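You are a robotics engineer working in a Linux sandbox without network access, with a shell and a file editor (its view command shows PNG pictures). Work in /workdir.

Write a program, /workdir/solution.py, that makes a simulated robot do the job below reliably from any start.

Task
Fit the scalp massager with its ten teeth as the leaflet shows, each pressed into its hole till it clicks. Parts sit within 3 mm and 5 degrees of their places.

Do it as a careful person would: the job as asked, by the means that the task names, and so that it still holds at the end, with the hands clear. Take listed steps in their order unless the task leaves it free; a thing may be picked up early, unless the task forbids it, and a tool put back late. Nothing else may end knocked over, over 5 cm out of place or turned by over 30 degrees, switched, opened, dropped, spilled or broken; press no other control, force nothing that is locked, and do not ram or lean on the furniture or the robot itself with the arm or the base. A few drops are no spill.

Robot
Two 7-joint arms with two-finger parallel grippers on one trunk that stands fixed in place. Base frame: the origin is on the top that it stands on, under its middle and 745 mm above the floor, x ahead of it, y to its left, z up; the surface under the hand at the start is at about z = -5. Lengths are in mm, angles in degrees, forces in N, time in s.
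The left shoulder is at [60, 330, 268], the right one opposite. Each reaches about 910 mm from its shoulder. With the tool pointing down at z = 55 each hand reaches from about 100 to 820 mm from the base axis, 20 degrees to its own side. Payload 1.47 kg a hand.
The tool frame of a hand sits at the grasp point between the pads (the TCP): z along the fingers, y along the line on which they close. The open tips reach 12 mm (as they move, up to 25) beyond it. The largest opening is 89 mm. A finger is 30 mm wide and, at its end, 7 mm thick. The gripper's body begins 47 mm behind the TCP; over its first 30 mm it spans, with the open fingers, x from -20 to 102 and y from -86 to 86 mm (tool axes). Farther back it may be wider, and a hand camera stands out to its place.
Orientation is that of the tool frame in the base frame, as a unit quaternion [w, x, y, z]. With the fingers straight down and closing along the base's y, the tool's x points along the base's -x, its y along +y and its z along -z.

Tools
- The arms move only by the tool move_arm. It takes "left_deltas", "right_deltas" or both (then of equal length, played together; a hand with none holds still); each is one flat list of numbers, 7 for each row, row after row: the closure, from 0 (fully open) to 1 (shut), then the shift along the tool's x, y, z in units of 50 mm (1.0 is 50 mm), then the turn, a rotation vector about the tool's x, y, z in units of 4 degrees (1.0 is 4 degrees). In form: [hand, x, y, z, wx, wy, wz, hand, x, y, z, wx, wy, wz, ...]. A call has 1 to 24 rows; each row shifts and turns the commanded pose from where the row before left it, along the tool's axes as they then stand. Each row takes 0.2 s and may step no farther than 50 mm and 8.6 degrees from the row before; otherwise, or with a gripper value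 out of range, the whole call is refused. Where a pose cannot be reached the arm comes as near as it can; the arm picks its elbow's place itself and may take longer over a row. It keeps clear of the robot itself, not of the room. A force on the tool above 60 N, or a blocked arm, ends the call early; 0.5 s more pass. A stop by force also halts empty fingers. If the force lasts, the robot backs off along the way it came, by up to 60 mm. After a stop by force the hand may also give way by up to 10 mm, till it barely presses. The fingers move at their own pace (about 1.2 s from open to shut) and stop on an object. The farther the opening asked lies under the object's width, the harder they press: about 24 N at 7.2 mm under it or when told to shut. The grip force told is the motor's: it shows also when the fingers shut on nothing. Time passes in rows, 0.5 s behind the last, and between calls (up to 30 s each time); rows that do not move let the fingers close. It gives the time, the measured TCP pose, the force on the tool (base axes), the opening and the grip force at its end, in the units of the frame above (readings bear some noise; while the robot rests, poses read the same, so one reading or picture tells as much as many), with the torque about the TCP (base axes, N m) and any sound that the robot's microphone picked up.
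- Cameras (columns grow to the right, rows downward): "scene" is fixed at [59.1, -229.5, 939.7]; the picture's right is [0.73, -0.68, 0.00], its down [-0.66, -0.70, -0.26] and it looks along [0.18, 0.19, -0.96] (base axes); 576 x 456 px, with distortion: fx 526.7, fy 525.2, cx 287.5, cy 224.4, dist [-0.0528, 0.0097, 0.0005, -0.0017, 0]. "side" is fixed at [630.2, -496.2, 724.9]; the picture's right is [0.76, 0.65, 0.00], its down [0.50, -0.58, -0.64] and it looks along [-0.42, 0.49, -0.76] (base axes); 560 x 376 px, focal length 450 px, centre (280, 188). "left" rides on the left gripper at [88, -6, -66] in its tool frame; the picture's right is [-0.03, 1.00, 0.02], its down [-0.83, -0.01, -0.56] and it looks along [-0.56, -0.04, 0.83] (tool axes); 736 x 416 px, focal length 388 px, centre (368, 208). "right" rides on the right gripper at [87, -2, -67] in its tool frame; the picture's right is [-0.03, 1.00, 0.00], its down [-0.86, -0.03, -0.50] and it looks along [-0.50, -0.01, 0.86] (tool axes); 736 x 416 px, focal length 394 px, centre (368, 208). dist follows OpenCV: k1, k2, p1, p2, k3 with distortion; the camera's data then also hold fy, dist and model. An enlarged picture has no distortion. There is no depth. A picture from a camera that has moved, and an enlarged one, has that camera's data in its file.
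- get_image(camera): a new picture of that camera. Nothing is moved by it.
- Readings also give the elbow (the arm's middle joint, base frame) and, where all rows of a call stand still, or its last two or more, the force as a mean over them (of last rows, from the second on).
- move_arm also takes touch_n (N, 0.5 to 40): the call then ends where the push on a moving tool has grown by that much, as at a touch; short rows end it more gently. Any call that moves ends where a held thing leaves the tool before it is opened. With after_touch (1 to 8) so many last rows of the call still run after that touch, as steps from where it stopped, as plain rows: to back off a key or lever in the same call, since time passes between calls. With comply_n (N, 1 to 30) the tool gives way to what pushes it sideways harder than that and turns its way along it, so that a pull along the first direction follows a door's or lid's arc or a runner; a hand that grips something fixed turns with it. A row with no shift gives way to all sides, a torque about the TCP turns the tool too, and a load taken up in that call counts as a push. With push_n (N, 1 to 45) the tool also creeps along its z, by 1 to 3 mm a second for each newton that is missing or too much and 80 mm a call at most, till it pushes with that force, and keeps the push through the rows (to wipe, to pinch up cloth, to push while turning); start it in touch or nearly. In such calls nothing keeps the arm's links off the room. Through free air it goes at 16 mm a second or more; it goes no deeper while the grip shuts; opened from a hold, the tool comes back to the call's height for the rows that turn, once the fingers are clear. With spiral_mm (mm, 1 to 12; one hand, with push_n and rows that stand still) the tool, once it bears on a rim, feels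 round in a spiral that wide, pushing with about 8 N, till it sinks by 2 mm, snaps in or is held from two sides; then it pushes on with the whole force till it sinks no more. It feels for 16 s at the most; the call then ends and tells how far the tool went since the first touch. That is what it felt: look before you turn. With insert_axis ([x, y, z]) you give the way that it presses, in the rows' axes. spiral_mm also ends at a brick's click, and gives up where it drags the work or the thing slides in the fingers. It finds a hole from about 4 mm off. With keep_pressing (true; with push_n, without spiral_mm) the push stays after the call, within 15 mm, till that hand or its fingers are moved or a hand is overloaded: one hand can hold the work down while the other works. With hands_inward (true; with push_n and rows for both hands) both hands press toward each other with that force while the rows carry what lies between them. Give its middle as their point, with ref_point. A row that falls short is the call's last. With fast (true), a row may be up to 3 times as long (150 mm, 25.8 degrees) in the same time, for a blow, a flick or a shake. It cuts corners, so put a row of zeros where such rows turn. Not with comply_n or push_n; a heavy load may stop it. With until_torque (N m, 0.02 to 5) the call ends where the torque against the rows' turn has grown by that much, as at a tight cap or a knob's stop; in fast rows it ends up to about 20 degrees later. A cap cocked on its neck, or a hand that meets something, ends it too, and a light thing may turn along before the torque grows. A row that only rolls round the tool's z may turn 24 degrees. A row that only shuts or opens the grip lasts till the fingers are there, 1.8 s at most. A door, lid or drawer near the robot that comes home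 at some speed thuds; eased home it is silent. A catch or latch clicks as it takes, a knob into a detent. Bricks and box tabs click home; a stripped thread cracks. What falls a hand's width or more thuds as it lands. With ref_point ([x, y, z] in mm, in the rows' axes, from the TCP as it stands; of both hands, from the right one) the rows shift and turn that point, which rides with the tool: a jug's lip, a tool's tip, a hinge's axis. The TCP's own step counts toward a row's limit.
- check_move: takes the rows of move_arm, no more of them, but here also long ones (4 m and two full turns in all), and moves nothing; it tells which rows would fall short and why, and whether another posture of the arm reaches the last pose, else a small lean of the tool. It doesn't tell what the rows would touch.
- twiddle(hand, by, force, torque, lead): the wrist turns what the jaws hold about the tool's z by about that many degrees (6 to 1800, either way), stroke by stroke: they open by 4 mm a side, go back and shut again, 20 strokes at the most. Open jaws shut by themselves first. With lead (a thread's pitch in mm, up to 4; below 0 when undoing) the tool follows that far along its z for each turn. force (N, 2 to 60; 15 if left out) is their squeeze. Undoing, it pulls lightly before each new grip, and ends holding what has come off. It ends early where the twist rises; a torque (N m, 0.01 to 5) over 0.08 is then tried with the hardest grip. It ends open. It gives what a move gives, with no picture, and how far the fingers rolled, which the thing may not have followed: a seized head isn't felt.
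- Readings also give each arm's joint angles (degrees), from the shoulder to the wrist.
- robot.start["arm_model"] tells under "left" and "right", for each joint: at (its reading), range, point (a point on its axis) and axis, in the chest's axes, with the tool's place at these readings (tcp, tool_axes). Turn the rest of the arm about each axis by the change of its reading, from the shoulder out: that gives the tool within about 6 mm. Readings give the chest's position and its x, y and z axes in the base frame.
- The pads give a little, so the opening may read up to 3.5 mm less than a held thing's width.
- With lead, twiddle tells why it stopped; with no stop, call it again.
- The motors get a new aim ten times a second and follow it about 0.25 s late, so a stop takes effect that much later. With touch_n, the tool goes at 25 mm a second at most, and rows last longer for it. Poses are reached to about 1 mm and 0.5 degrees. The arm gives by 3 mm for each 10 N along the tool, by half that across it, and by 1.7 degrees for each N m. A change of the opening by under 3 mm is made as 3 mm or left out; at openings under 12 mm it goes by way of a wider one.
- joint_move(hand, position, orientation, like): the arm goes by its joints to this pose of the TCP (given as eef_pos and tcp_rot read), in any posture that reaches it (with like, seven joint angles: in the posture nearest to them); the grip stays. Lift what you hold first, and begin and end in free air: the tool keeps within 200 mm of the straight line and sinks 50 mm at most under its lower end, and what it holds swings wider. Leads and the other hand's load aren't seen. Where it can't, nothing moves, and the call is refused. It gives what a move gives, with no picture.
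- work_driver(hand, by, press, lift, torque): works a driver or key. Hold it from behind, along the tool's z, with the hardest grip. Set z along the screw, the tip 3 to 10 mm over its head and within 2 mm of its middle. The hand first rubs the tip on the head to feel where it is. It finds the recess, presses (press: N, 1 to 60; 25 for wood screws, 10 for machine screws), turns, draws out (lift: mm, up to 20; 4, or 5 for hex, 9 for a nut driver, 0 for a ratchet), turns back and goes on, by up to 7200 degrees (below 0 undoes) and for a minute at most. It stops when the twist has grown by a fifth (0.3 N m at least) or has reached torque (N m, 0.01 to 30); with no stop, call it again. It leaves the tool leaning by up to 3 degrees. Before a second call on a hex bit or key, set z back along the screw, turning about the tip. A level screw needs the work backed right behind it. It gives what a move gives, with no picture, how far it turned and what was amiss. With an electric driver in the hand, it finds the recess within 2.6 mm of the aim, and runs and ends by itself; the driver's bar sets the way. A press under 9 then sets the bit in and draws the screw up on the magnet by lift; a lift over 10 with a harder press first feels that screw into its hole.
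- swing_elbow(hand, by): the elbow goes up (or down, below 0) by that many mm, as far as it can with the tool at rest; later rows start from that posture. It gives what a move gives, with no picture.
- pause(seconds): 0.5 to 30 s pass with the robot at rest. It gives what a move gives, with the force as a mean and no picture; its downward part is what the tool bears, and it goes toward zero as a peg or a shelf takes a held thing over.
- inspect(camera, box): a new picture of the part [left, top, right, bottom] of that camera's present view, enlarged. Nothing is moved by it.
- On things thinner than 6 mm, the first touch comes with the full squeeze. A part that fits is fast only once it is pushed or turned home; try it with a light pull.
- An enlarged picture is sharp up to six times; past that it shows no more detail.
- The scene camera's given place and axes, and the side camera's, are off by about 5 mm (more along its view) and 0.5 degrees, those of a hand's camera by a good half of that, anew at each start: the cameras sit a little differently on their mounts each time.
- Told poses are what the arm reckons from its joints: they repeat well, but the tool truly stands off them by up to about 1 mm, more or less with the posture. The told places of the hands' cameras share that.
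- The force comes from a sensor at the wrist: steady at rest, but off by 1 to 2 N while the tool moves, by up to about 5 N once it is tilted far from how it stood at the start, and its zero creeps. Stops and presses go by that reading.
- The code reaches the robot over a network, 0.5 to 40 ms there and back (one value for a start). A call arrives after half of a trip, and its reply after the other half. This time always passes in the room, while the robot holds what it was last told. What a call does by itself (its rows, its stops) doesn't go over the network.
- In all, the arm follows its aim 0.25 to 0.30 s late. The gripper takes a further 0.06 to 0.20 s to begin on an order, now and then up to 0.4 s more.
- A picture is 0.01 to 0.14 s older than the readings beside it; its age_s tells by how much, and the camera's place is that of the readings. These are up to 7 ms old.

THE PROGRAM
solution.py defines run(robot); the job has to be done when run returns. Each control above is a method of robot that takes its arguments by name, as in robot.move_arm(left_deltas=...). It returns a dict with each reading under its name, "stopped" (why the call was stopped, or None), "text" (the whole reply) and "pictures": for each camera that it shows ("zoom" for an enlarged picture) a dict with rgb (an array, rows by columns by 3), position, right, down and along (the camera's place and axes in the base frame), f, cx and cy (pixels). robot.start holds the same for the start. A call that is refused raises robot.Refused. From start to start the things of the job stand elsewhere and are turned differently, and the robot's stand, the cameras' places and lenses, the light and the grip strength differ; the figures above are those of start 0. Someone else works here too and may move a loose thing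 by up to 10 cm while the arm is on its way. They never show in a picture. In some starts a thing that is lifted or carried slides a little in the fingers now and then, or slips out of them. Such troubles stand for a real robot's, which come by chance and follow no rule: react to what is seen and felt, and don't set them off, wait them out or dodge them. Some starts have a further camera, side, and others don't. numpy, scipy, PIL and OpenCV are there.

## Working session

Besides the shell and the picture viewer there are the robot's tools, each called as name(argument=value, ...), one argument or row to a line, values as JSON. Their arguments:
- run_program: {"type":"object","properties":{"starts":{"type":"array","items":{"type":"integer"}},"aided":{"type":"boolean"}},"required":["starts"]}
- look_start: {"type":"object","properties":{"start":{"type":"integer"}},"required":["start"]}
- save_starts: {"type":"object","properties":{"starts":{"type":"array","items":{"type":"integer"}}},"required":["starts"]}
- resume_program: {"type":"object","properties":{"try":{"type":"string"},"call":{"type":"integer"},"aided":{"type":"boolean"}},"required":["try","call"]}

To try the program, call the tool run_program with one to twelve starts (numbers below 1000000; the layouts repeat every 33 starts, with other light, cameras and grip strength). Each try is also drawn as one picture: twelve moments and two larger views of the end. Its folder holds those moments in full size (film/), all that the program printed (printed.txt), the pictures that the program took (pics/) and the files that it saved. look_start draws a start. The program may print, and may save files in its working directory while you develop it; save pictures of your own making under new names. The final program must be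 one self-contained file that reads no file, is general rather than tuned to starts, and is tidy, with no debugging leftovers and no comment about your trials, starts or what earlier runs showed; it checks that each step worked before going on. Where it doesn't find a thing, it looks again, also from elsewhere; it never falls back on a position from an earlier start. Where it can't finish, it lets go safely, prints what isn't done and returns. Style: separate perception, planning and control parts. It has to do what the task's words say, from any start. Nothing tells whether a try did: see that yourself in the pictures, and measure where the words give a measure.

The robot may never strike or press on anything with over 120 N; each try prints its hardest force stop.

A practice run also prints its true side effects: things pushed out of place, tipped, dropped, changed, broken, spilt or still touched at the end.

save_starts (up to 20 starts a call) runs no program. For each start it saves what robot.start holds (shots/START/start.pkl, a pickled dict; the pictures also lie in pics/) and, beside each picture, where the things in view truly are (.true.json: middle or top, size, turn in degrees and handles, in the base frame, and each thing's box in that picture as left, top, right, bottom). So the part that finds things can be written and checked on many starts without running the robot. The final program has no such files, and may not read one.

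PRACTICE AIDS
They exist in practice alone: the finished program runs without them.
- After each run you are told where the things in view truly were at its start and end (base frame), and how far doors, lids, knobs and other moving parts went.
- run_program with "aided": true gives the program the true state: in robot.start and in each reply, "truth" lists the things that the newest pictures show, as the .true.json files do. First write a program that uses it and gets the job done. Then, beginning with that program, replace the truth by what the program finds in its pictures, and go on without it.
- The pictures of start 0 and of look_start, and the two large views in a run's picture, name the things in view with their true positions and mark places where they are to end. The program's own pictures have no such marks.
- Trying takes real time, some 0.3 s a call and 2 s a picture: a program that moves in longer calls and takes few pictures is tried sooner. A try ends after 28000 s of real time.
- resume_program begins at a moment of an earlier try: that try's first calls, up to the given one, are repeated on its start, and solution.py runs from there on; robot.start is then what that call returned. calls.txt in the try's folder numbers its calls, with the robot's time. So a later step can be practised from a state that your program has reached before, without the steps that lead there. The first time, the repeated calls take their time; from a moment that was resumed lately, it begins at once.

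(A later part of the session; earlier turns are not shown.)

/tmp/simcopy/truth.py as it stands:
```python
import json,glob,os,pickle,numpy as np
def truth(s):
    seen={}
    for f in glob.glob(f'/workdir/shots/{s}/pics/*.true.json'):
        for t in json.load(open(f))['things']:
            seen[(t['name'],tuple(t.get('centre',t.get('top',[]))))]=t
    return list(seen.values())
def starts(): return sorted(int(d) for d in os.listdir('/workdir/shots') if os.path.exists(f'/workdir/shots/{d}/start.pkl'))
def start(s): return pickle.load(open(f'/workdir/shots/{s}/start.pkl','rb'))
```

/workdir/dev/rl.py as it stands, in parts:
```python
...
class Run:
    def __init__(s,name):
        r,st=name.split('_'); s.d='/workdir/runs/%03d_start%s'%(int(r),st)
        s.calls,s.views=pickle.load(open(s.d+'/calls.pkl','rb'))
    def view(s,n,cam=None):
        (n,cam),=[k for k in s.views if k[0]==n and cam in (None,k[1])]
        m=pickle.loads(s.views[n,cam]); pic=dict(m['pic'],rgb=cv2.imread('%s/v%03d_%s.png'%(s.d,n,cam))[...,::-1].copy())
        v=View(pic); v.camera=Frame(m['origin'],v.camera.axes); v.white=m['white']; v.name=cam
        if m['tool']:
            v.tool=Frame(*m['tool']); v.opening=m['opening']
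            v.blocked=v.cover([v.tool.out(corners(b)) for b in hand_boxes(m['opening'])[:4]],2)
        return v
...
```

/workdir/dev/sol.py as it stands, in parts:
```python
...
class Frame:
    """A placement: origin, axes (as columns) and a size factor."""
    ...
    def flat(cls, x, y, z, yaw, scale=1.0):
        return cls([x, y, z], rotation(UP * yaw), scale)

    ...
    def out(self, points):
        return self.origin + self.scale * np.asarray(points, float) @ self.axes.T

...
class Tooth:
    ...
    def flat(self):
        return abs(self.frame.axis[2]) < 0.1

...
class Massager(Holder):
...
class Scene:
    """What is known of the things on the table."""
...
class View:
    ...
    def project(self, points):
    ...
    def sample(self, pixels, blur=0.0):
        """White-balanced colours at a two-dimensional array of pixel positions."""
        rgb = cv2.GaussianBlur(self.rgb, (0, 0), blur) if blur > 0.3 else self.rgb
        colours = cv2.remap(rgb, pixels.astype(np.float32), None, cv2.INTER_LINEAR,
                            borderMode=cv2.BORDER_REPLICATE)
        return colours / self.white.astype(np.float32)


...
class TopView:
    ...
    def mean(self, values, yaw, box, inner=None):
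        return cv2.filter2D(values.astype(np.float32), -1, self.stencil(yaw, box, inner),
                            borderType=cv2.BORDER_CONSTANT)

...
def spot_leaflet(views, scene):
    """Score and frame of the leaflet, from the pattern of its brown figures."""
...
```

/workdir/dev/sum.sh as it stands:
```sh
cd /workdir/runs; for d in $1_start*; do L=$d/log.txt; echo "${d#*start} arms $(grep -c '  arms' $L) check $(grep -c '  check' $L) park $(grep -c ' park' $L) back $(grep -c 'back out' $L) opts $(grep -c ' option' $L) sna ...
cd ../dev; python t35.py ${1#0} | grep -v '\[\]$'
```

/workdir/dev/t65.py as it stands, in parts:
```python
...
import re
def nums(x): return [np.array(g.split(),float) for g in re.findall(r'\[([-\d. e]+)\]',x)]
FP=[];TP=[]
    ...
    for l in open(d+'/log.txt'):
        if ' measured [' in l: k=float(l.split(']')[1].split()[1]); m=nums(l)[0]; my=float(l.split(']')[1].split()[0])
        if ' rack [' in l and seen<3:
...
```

```bash
cd /workdir/dev; sh sum.sh 042; grep -h " slot" ../runs/042_start329/log.txt; ls ../runs/042_start356 | tail -4; tail -25 ../runs/042_start356/log.txt | cut -c1-160; grep -n -B8 -A4 'fell short' ../runs/042_start349/log.txt | cut -c1-200;  grep -n '!!' ../runs/042_start339/log.txt | cut -c1-160
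```

```text
329 arms 0 check 0 park 9 back 0 opts 40 snaps 10 setbacks 0 cpu 63.3 | #398 !! All ten teeth have clicked home. | 
336 arms 0 check 0 park 9 back 0 opts 41 snaps 10 setbacks 1 cpu 57.4 | #416 !! All ten teeth have clicked home. | 
339 arms 0 check 0 park 8 back 0 opts 45 snaps 10 setbacks 3 cpu 65.1 | #429 !! All ten teeth have clicked home. | 
341 arms 0 check 0 park 9 back 0 opts 41 snaps 10 setbacks 1 cpu 59.7 | #398 !! All ten teeth have clicked home. | 
349 arms 2 check 6 park 13 back 0 opts 42 snaps 10 setbacks 1 cpu 83.8 | #492 !! All ten teeth have clicked home. | 
350 arms 0 check 0 park 6 back 0 opts 38 snaps 10 setbacks 0 cpu 50.8 | #373 !! All ten teeth have clicked home. | 
352 arms 0 check 0 park 13 back 0 opts 41 snaps 10 setbacks 0 cpu 88.6 | #460 !! All ten teeth have clicked home. | 
354 arms 0 check 0 park 10 back 0 opts 36 snaps 10 setbacks 0 cpu 61.3 | #395 !! All ten teeth have clicked home. | 
356 arms 0 check 0 park 17 back 0 opts 38 snaps 10 setbacks 0 cpu 82.1 | #469 !! All ten teeth have clicked home. | 
360 arms 0 check 0 park 6 back 0 opts 44 snaps 10 setbacks 0 cpu 80.5 | #410 !! All ten teeth have clicked home. | 
361 arms 0 check 0 park 8 back 0 opts 38 snaps 10 setbacks 0 cpu 62.9 | #464 !! All ten teeth have clicked home. | 
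362 arms 0 check 1 park 10 back 0 opts 40 snaps 10 setbacks 0 cpu 68.0 | #430 !! All ten teeth have clicked home. | 
#15 slot 0 None 1.16
#19 slot 3 short 0.684
#22 slot 3 short 0.807
v442_left.png
v444_left.png
v445_left.png
v456_right.png
#437 option Option left 0.42 [203.7 121.7 75.8 80.9 23.5 -3.5] None  
#439 posture left 29.9 4.8 0.22 [0.6 0.6 0.1] 1.7
#441 held [19.0 -0.082 66.7] [0.196 0.363 0.576] [-0.2 -0.034 0.088] 0.891 116
#442 sight [near 5] [205.2 128.9 14.5] [-0.042 -2.1 -0.257] [0.948 0.794 0.815] 138
#444 held [19.0 0.005 66.8] [-0.078 0.086 0.102] [-0.188 -0.05 0.083] 0.854 116
#445 sight [near 5] [205.0 129.1 14.1] [-0.204 0.16 -0.367] [0.767 0.781 0.758] 112
#447 felt -3.5 [-0.4 0 -0.1]
#447 depth 9.0 [0.25 0.132]
#449 option Option right 0.733 [205.0 129.1 87.6 255.0 0 0] 0  
#449 park left 10.6 0.116 [-175.0 737.0 240.0 240.0]
#452 posture left -42.9 10.6 2.4 [0.5 0.1 -0.3] 1.6
#456 sight [near 5] [205.0 131.0 14.6] [0.048 1.9 0.455] [0.82 0.705] 151
#458 felt -5.0 [0.7 0.5 0.7]
#458 top True [0.652 0.22 0.045]
#458   F [-0.2 0.1 0.4] [0.652 0.22 0.045] 0
#459   F [-0.1 0 3.2] [0.252 0.02 -0.155] 0
#460   F [-0.1 -0.3 8.0] [0.352 1.8 -0.455] 0
#461   F [-0.1 -0.1 11.2] [0.152 2.0 -0.655] 0
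#462   F [0 -0.1 14.9] [0.352 0.52 -0.455] 0
#463   F [0 0.5 19.1] [0.252 1.7 -0.855] 0
#464   heard snap
#464   F [0.8 -0.4 22.2] [0.452 0.02 -1.7] 1
#467 posture left -35.3 0.336 35.3 [0.1 0 0] 1.4
#469 !! All ten teeth have clicked home.
#469 real 865.3 cpu 82.1
59-#79 posture left 19.7 3.5 1.4 [-0.3 -0.2 0] 1.4
60-#81 posture left 8.4 0.513 2.3 [0 -0.1 0.1] 0.9
61-#83 posture left 10.5 0.874 1.01 [-0.2 0.1 0.1] 1
62-#85 posture left 8.4 0.614 0.22 [0.2 0 0.2] 1
63-#87 posture left 9.0 0.586 2.0 [0 0.1 0] 0.9
64-#89 posture left 8.8 0.371 1.2 [0 -0.1 0] 0.9
65-#91 posture left 9.1 0.232 3.2 [0.1 -0.2 -0.1] 0.9
66-#93 lying [[200.6 332.5 -5.8] -98.6 0.786 156]
67:#94 !! At hole 3 of the near row: the left arm fell short of its goal.
68-#94 option Option left 0.465 [194.9 272.1 217.9 270.0 30.0 -0] None  
69-#98 fingers left 0.789 [-3.7 -1.2 -1.2]
70-#98 candidate short 0.983 [200.8 333.6 -5.9] 82.5
71-#98 candidate short 0.533 [198.3 322.3 -5.9] 97.5
80:#117 !! At hole 3 of the near row: the left arm was stopped on its way (stopped in row 11 (left hand): the held thing left the tool; the commanded pose is no
81:#117 !! At hole 3 of the near row: the tooth slipped out of the fingers.
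85:#120 !! At hole 3 of the near row: the left arm was stopped on its way (stopped in row 1 (left hand): the held thing left the tool; the commanded pose is now
289:#429 !! All ten teeth have clicked home.
```

View /workdir/runs/042_start356/film.png

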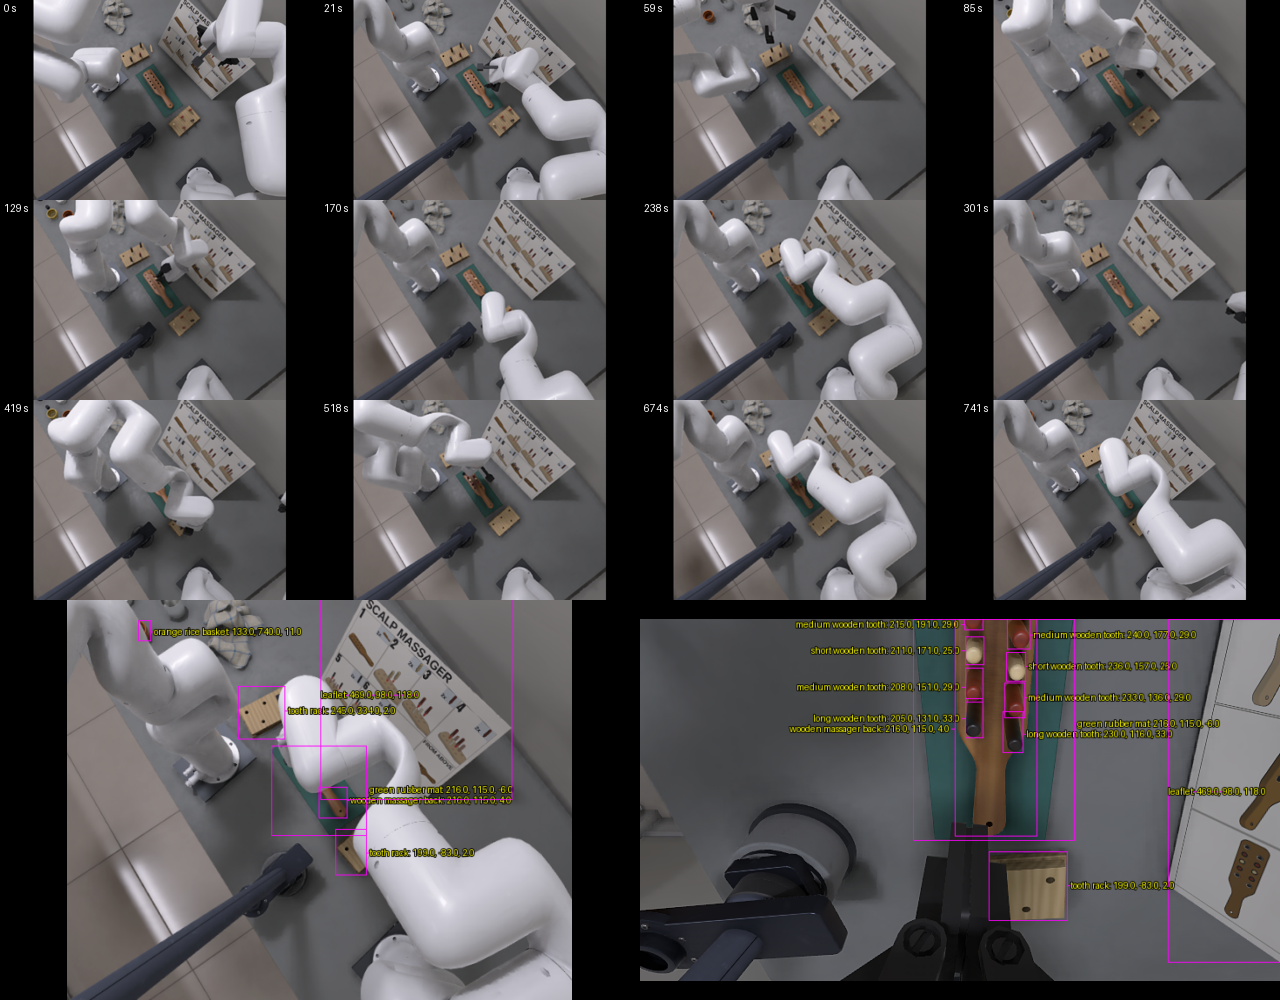

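```bash
cd /workdir/dev; cat lf.py; cat mont.py; cat > t66.py <<'E'
from rl import *
import re
def nums(x): return [np.array(g.split(),float) for g in re.findall(r'\[([-\d. e]+)\]',x)]
ims=[]
for d in sorted(glob.glob('../runs/04[12]_start*')):
    if not glob.glob(d+'/calls.pkl'): continue
    R=Run(d.split('/')[-1].replace('start',''))
    l=[l for l in open(d+'/log.txt') if ' measured [' in l][0]
    k=float(l.split(']')[1].split()[1]); m=nums(l)[0]; my=float(l.split(']')[1].split()[0])
    sc=Scene(m[2]-20*k,k); sc.massager=Massager(Frame.flat(*m,my,k)); sc.work=Frame.flat(*m,my)
    V=[R.view(0,c) for nn,c in R.views if nn==0]
    _,F=spot_leaflet(V,sc)
    xs,ys=np.meshgrid(np.linspace(-212,212,380),np.linspace(250,0,224))
    P=F.out(np.stack([xs,ys,0*xs],-1))
    best=None
    for (n,c) in R.views:
        if c=='scene':
            v=R.view(n,c); im=v.sample(v.project(P)); s=(np.abs(im[...,0]-im[...,2])>25).mean()
            if best is None or s>best[0]: best=s,im
    im=np.uint8(np.clip(best[1]/np.percentile(best[1],90)*235,0,255))[...,::-1].copy()
    cv2.putText(im,d[-3:],(170,112),0,0.6,(255,0,0),2); ims.append(im)
while len(ims)%4: ims.append(0*ims[0])
cv2.imwrite('leaflets2.png',np.vstack([np.hstack(ims[i:i+4]) for i in range(0,len(ims),4)]))
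E
python t66.py; ls ../runs/042_start356/film; grep -n "far 1" ../runs/042_start356/log.txt | head
```

```text
from truth import *; from sol import *
from mont import mont
ims=[]
for n in('leaf2','leaf'):
    v=View(pickle.load(open(f'../runs/003_start0/{n}.pkl','rb'))['pic'])
    F=Frame.flat(450.6,-175.7,-5,-99,398/420).carry(Frame([0,0,0],rotation([62,0,0])))
    f=fit_outline(lambda fr:[silhouette(v,fr,[corners([(-210,0,-.1),(210,297,0)])],4,ANY_COLOUR,v.blocked)],F,freedoms(np.eye(3)[:2]*8,[F.axes[:,0]*4,UP*1]))
    print(f.support,f.frame.origin,np.degrees(np.arcsin(f.frame.axes[2,1])));F=f.frame
    Y,X=np.meshgrid(np.arange(320,-20,-.6),np.arange(-240,240,.6),indexing='ij')
    im=np.uint8(v.sample(v.project(F.out(np.stack([X,Y,X*0],-1)))))[...,::-1].copy()
    w=np.log((im[...,2]+8.)/(im[...,0]+8.));w-=np.median(w)
    n,lab,st,c=cv2.connectedComponentsWithStats(cv2.morphologyEx(np.uint8(w>.2),cv2.MORPH_OPEN,np.ones((9,9))))
    print([(int(-240+.6*x),int(320-.6*y)) for (x,y),s in zip(c[1:],st[1:]) if s[4]>1000])
    im[::100,::3]=255;im[::3,::100]=255;ims.append(im)
mont(ims,'m.png',2,.7)
import cv2,numpy as np,sys
def mont(files,out,cols,scale=1.0,labels=None):
    ims=[cv2.imread(f) if isinstance(f,str) else f for f in files]
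    ims=[cv2.resize(i,None,fx=scale,fy=scale,interpolation=cv2.INTER_AREA if scale<1 else cv2.INTER_CUBIC) for i in ims]
    h=max(i.shape[0] for i in ims);w=max(i.shape[1] for i in ims)
    rows=(len(ims)+cols-1)//cols
    M=np.zeros((rows*h,cols*w,3),np.uint8)
    for k,i in enumerate(ims):
        i=i.copy()
        if labels: cv2.putText(i,str(labels[k]),(4,16),0,0.55,(0,255,255),2)
        M[k//cols*h:k//cols*h+i.shape[0],k%cols*w:k%cols*w+i.shape[1]]=i
    cv2.imwrite(out,M)
if __name__=='__main__':
    mont(sys.argv[4:],sys.argv[1],int(sys.argv[2]),float(sys.argv[3]),[f.replace('pics/','').replace('shots/','')[-28:-4] for f in sys.argv[4:]])
00_0s.png
01_21s.png
02_59s.png
03_85s.png
04_129s.png
05_170s.png
06_238s.png
07_301s.png
08_419s.png
09_518s.png
10_674s.png
11_741s.png
197:#315 sight [far 1] [242.1 197.0 14.4] [0.292 -1.4 -0.284] [0.89 0.777 0.78] 132
199:#318 sight [far 1] [242.4 196.9 14.2] [0.36 -0.078 -0.248] [0.792 0.642 0.794] 117
206:#331 sight [far 1] [242.0 198.2 14.5] [-0.445 1.2 0.323] [0.881 0.955 0.783] 184
```

View /workdir/dev/leaflets2.png

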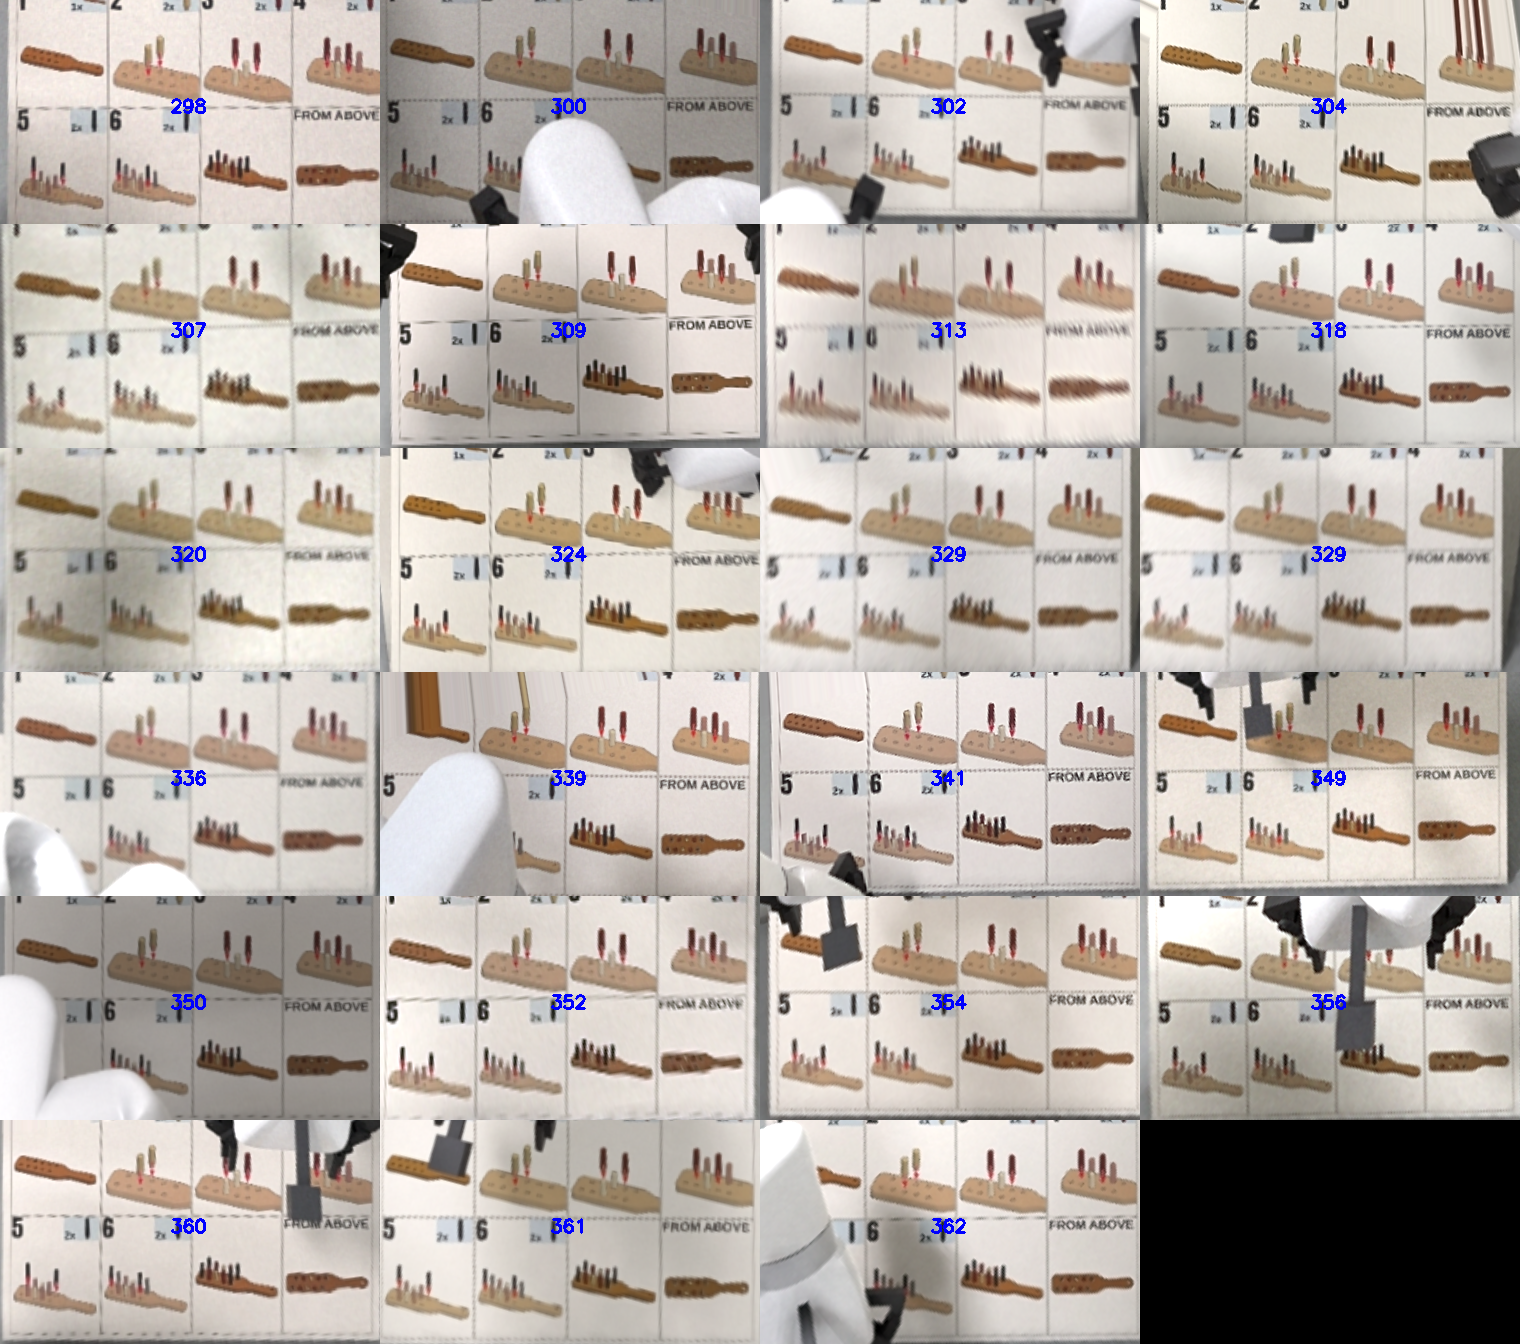

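```bash
cd /workdir/dev; python final.py; cd ..; grep -n "#" solution.py | grep -v "# ====" | cut -c1-150; grep -n "print(\|truth\|pickle\|imwrite\|import " solution.py | cut -c1-140; md5sum solution.py; cp solution.py dev/final_v1.py
```

```text
unused: ['run']
undefined: set()
2803 lines; long: []
[]
23:# Colour directions in which a thing differs from what lies around it.
27:# Brightness and two hue differences, weighted as they count toward an edge.
33:# Geometry
150:# Models of the things (at their nominal size) and of the hand
153:# A tooth's frame sits at the tip of its peg, with z toward its round top.
158:FREE_DEPTH = 6.5        # a peg slides in about this far before it has to be pressed
160:# The massager's frame sits in the middle of its top, with x toward the handle.
161:# The rows are named as in the leaflet's figures, where the handle is on the right.
172:# A rack's frame sits in the middle of its top, with x along its long side.
176:# The leaflet's frame sits in the middle of its lower edge, with y up the page.
182:# Each arm's column stands on a plate, whose frame sits under the shoulder.
184:# Spheres round a column that the robot keeps its hands off; the first stands out the farthest.
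323:    work: Frame = None      # where the massager lay at first
361:# Perception: pictures and outline fitting
492:    support: float      # share of the visible outline that lies on a clear edge
493:    parts: list         # the same for each contour
494:    count: int          # number of outline points in sight
551:# Perception: finding things by their colour and shape
713:# Perception: measuring things
814:        score = trust * (fit.parts[0] + 0.1) * max(fit.parts[1] + 0.2, 0.65)    # a faint top tells nothing
928:# Perception: a dropped tooth, which may stand, lean or sit in a hole
1041:# Planning
1042:#
1043:# A pose is a row (x, y, z, yaw, lean x, lean y): the TCP, the turn about the
1044:# vertical and the lean as a rotation vector. All zero angles mean fingers down
1045:# and the camera toward the robot. Costs are infinite for what cannot be done.
1050:HOUSING_OFFSET = 70.0   # the shoulder's and the elbow's housings stand out sideways
1054:ELBOW_ROOM = 125.0      # a standing tooth nearer than this may hinder taking a lying one
1056:# The arms keep this near to the mat, or else to the right arm's column.
1240:    follows: float = 1.0    # the share of the stroke that the tooth travels
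1272:    # ---- what is in the way
1405:    # ---- looking and making way
1461:    # ---- taking and placing
1743:# Control: the arms, grippers and cameras
1767:    # ---- readings
1798:    # ---- cameras
1840:    # ---- moves
1875:            self.reading = self.call("pause", seconds=0.8)      # fingers that lost their load shut
1941:# Control: moving about and looking round
1950:    unseen: int = 0     # how many looks in a row have failed to show that
1963:        self.option = None      # the one that is being carried out
1964:        self.shunned = []       # options that went wrong, or are not to be repeated
1965:        self.trails = {hand: self.rig.pose(hand)[None] for hand in HANDS}   # the way each hand came
1966:        self.rack_views = []    # where the camera stood to look for racks
1979:    # ---- moving about
2178:    # ---- the first look
2224:    # ---- the massager
2281:    # ---- racks and loose teeth
2413:# Control: the job
2422:# (distance, direction) from where a hole is seen; direction 0 leads away from the camera.
2501:    # ---- taking a tooth
2667:    # ---- putting it down
2683:        rims = []       # how deep the peg seemed to be when it met the rim
2690:            if rims and rims[0] < 0.4:      # a hole that is higher than it seemed is also nearer
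2732:            option = self.reach([Option(0, hand, load.pick.pose)], 25)      # back where it came from
2736:        self.shunned.append(option)     # if the tooth has to be laid down again, then elsewhere
2747:    # ---- pressing it home
8:import itertools
9:import math
10:from collections import Counter
11:from contextlib import suppress
12:from dataclasses import dataclass, field, replace
13:from functools import partial
15:import cv2
16:import numpy as np
17:from scipy import ndimage
18:from scipy.spatial.distance import cdist
19:from scipy.spatial.transform import Rotation
2209:                print(f"Trying again: {setback}.")
2458:                print(f"At {hole_name(hole)}: {setback}.")
2471:                print(f"While clearing up: {setback}.")
2474:        print("Not done: " + "; ".join(undone) if undone else "All ten teeth have clicked home.")
2800:        print(f"Giving up: {setback}.")
6cd24c0ae901d5b79c7a3c5624b8a442  solution.py
```

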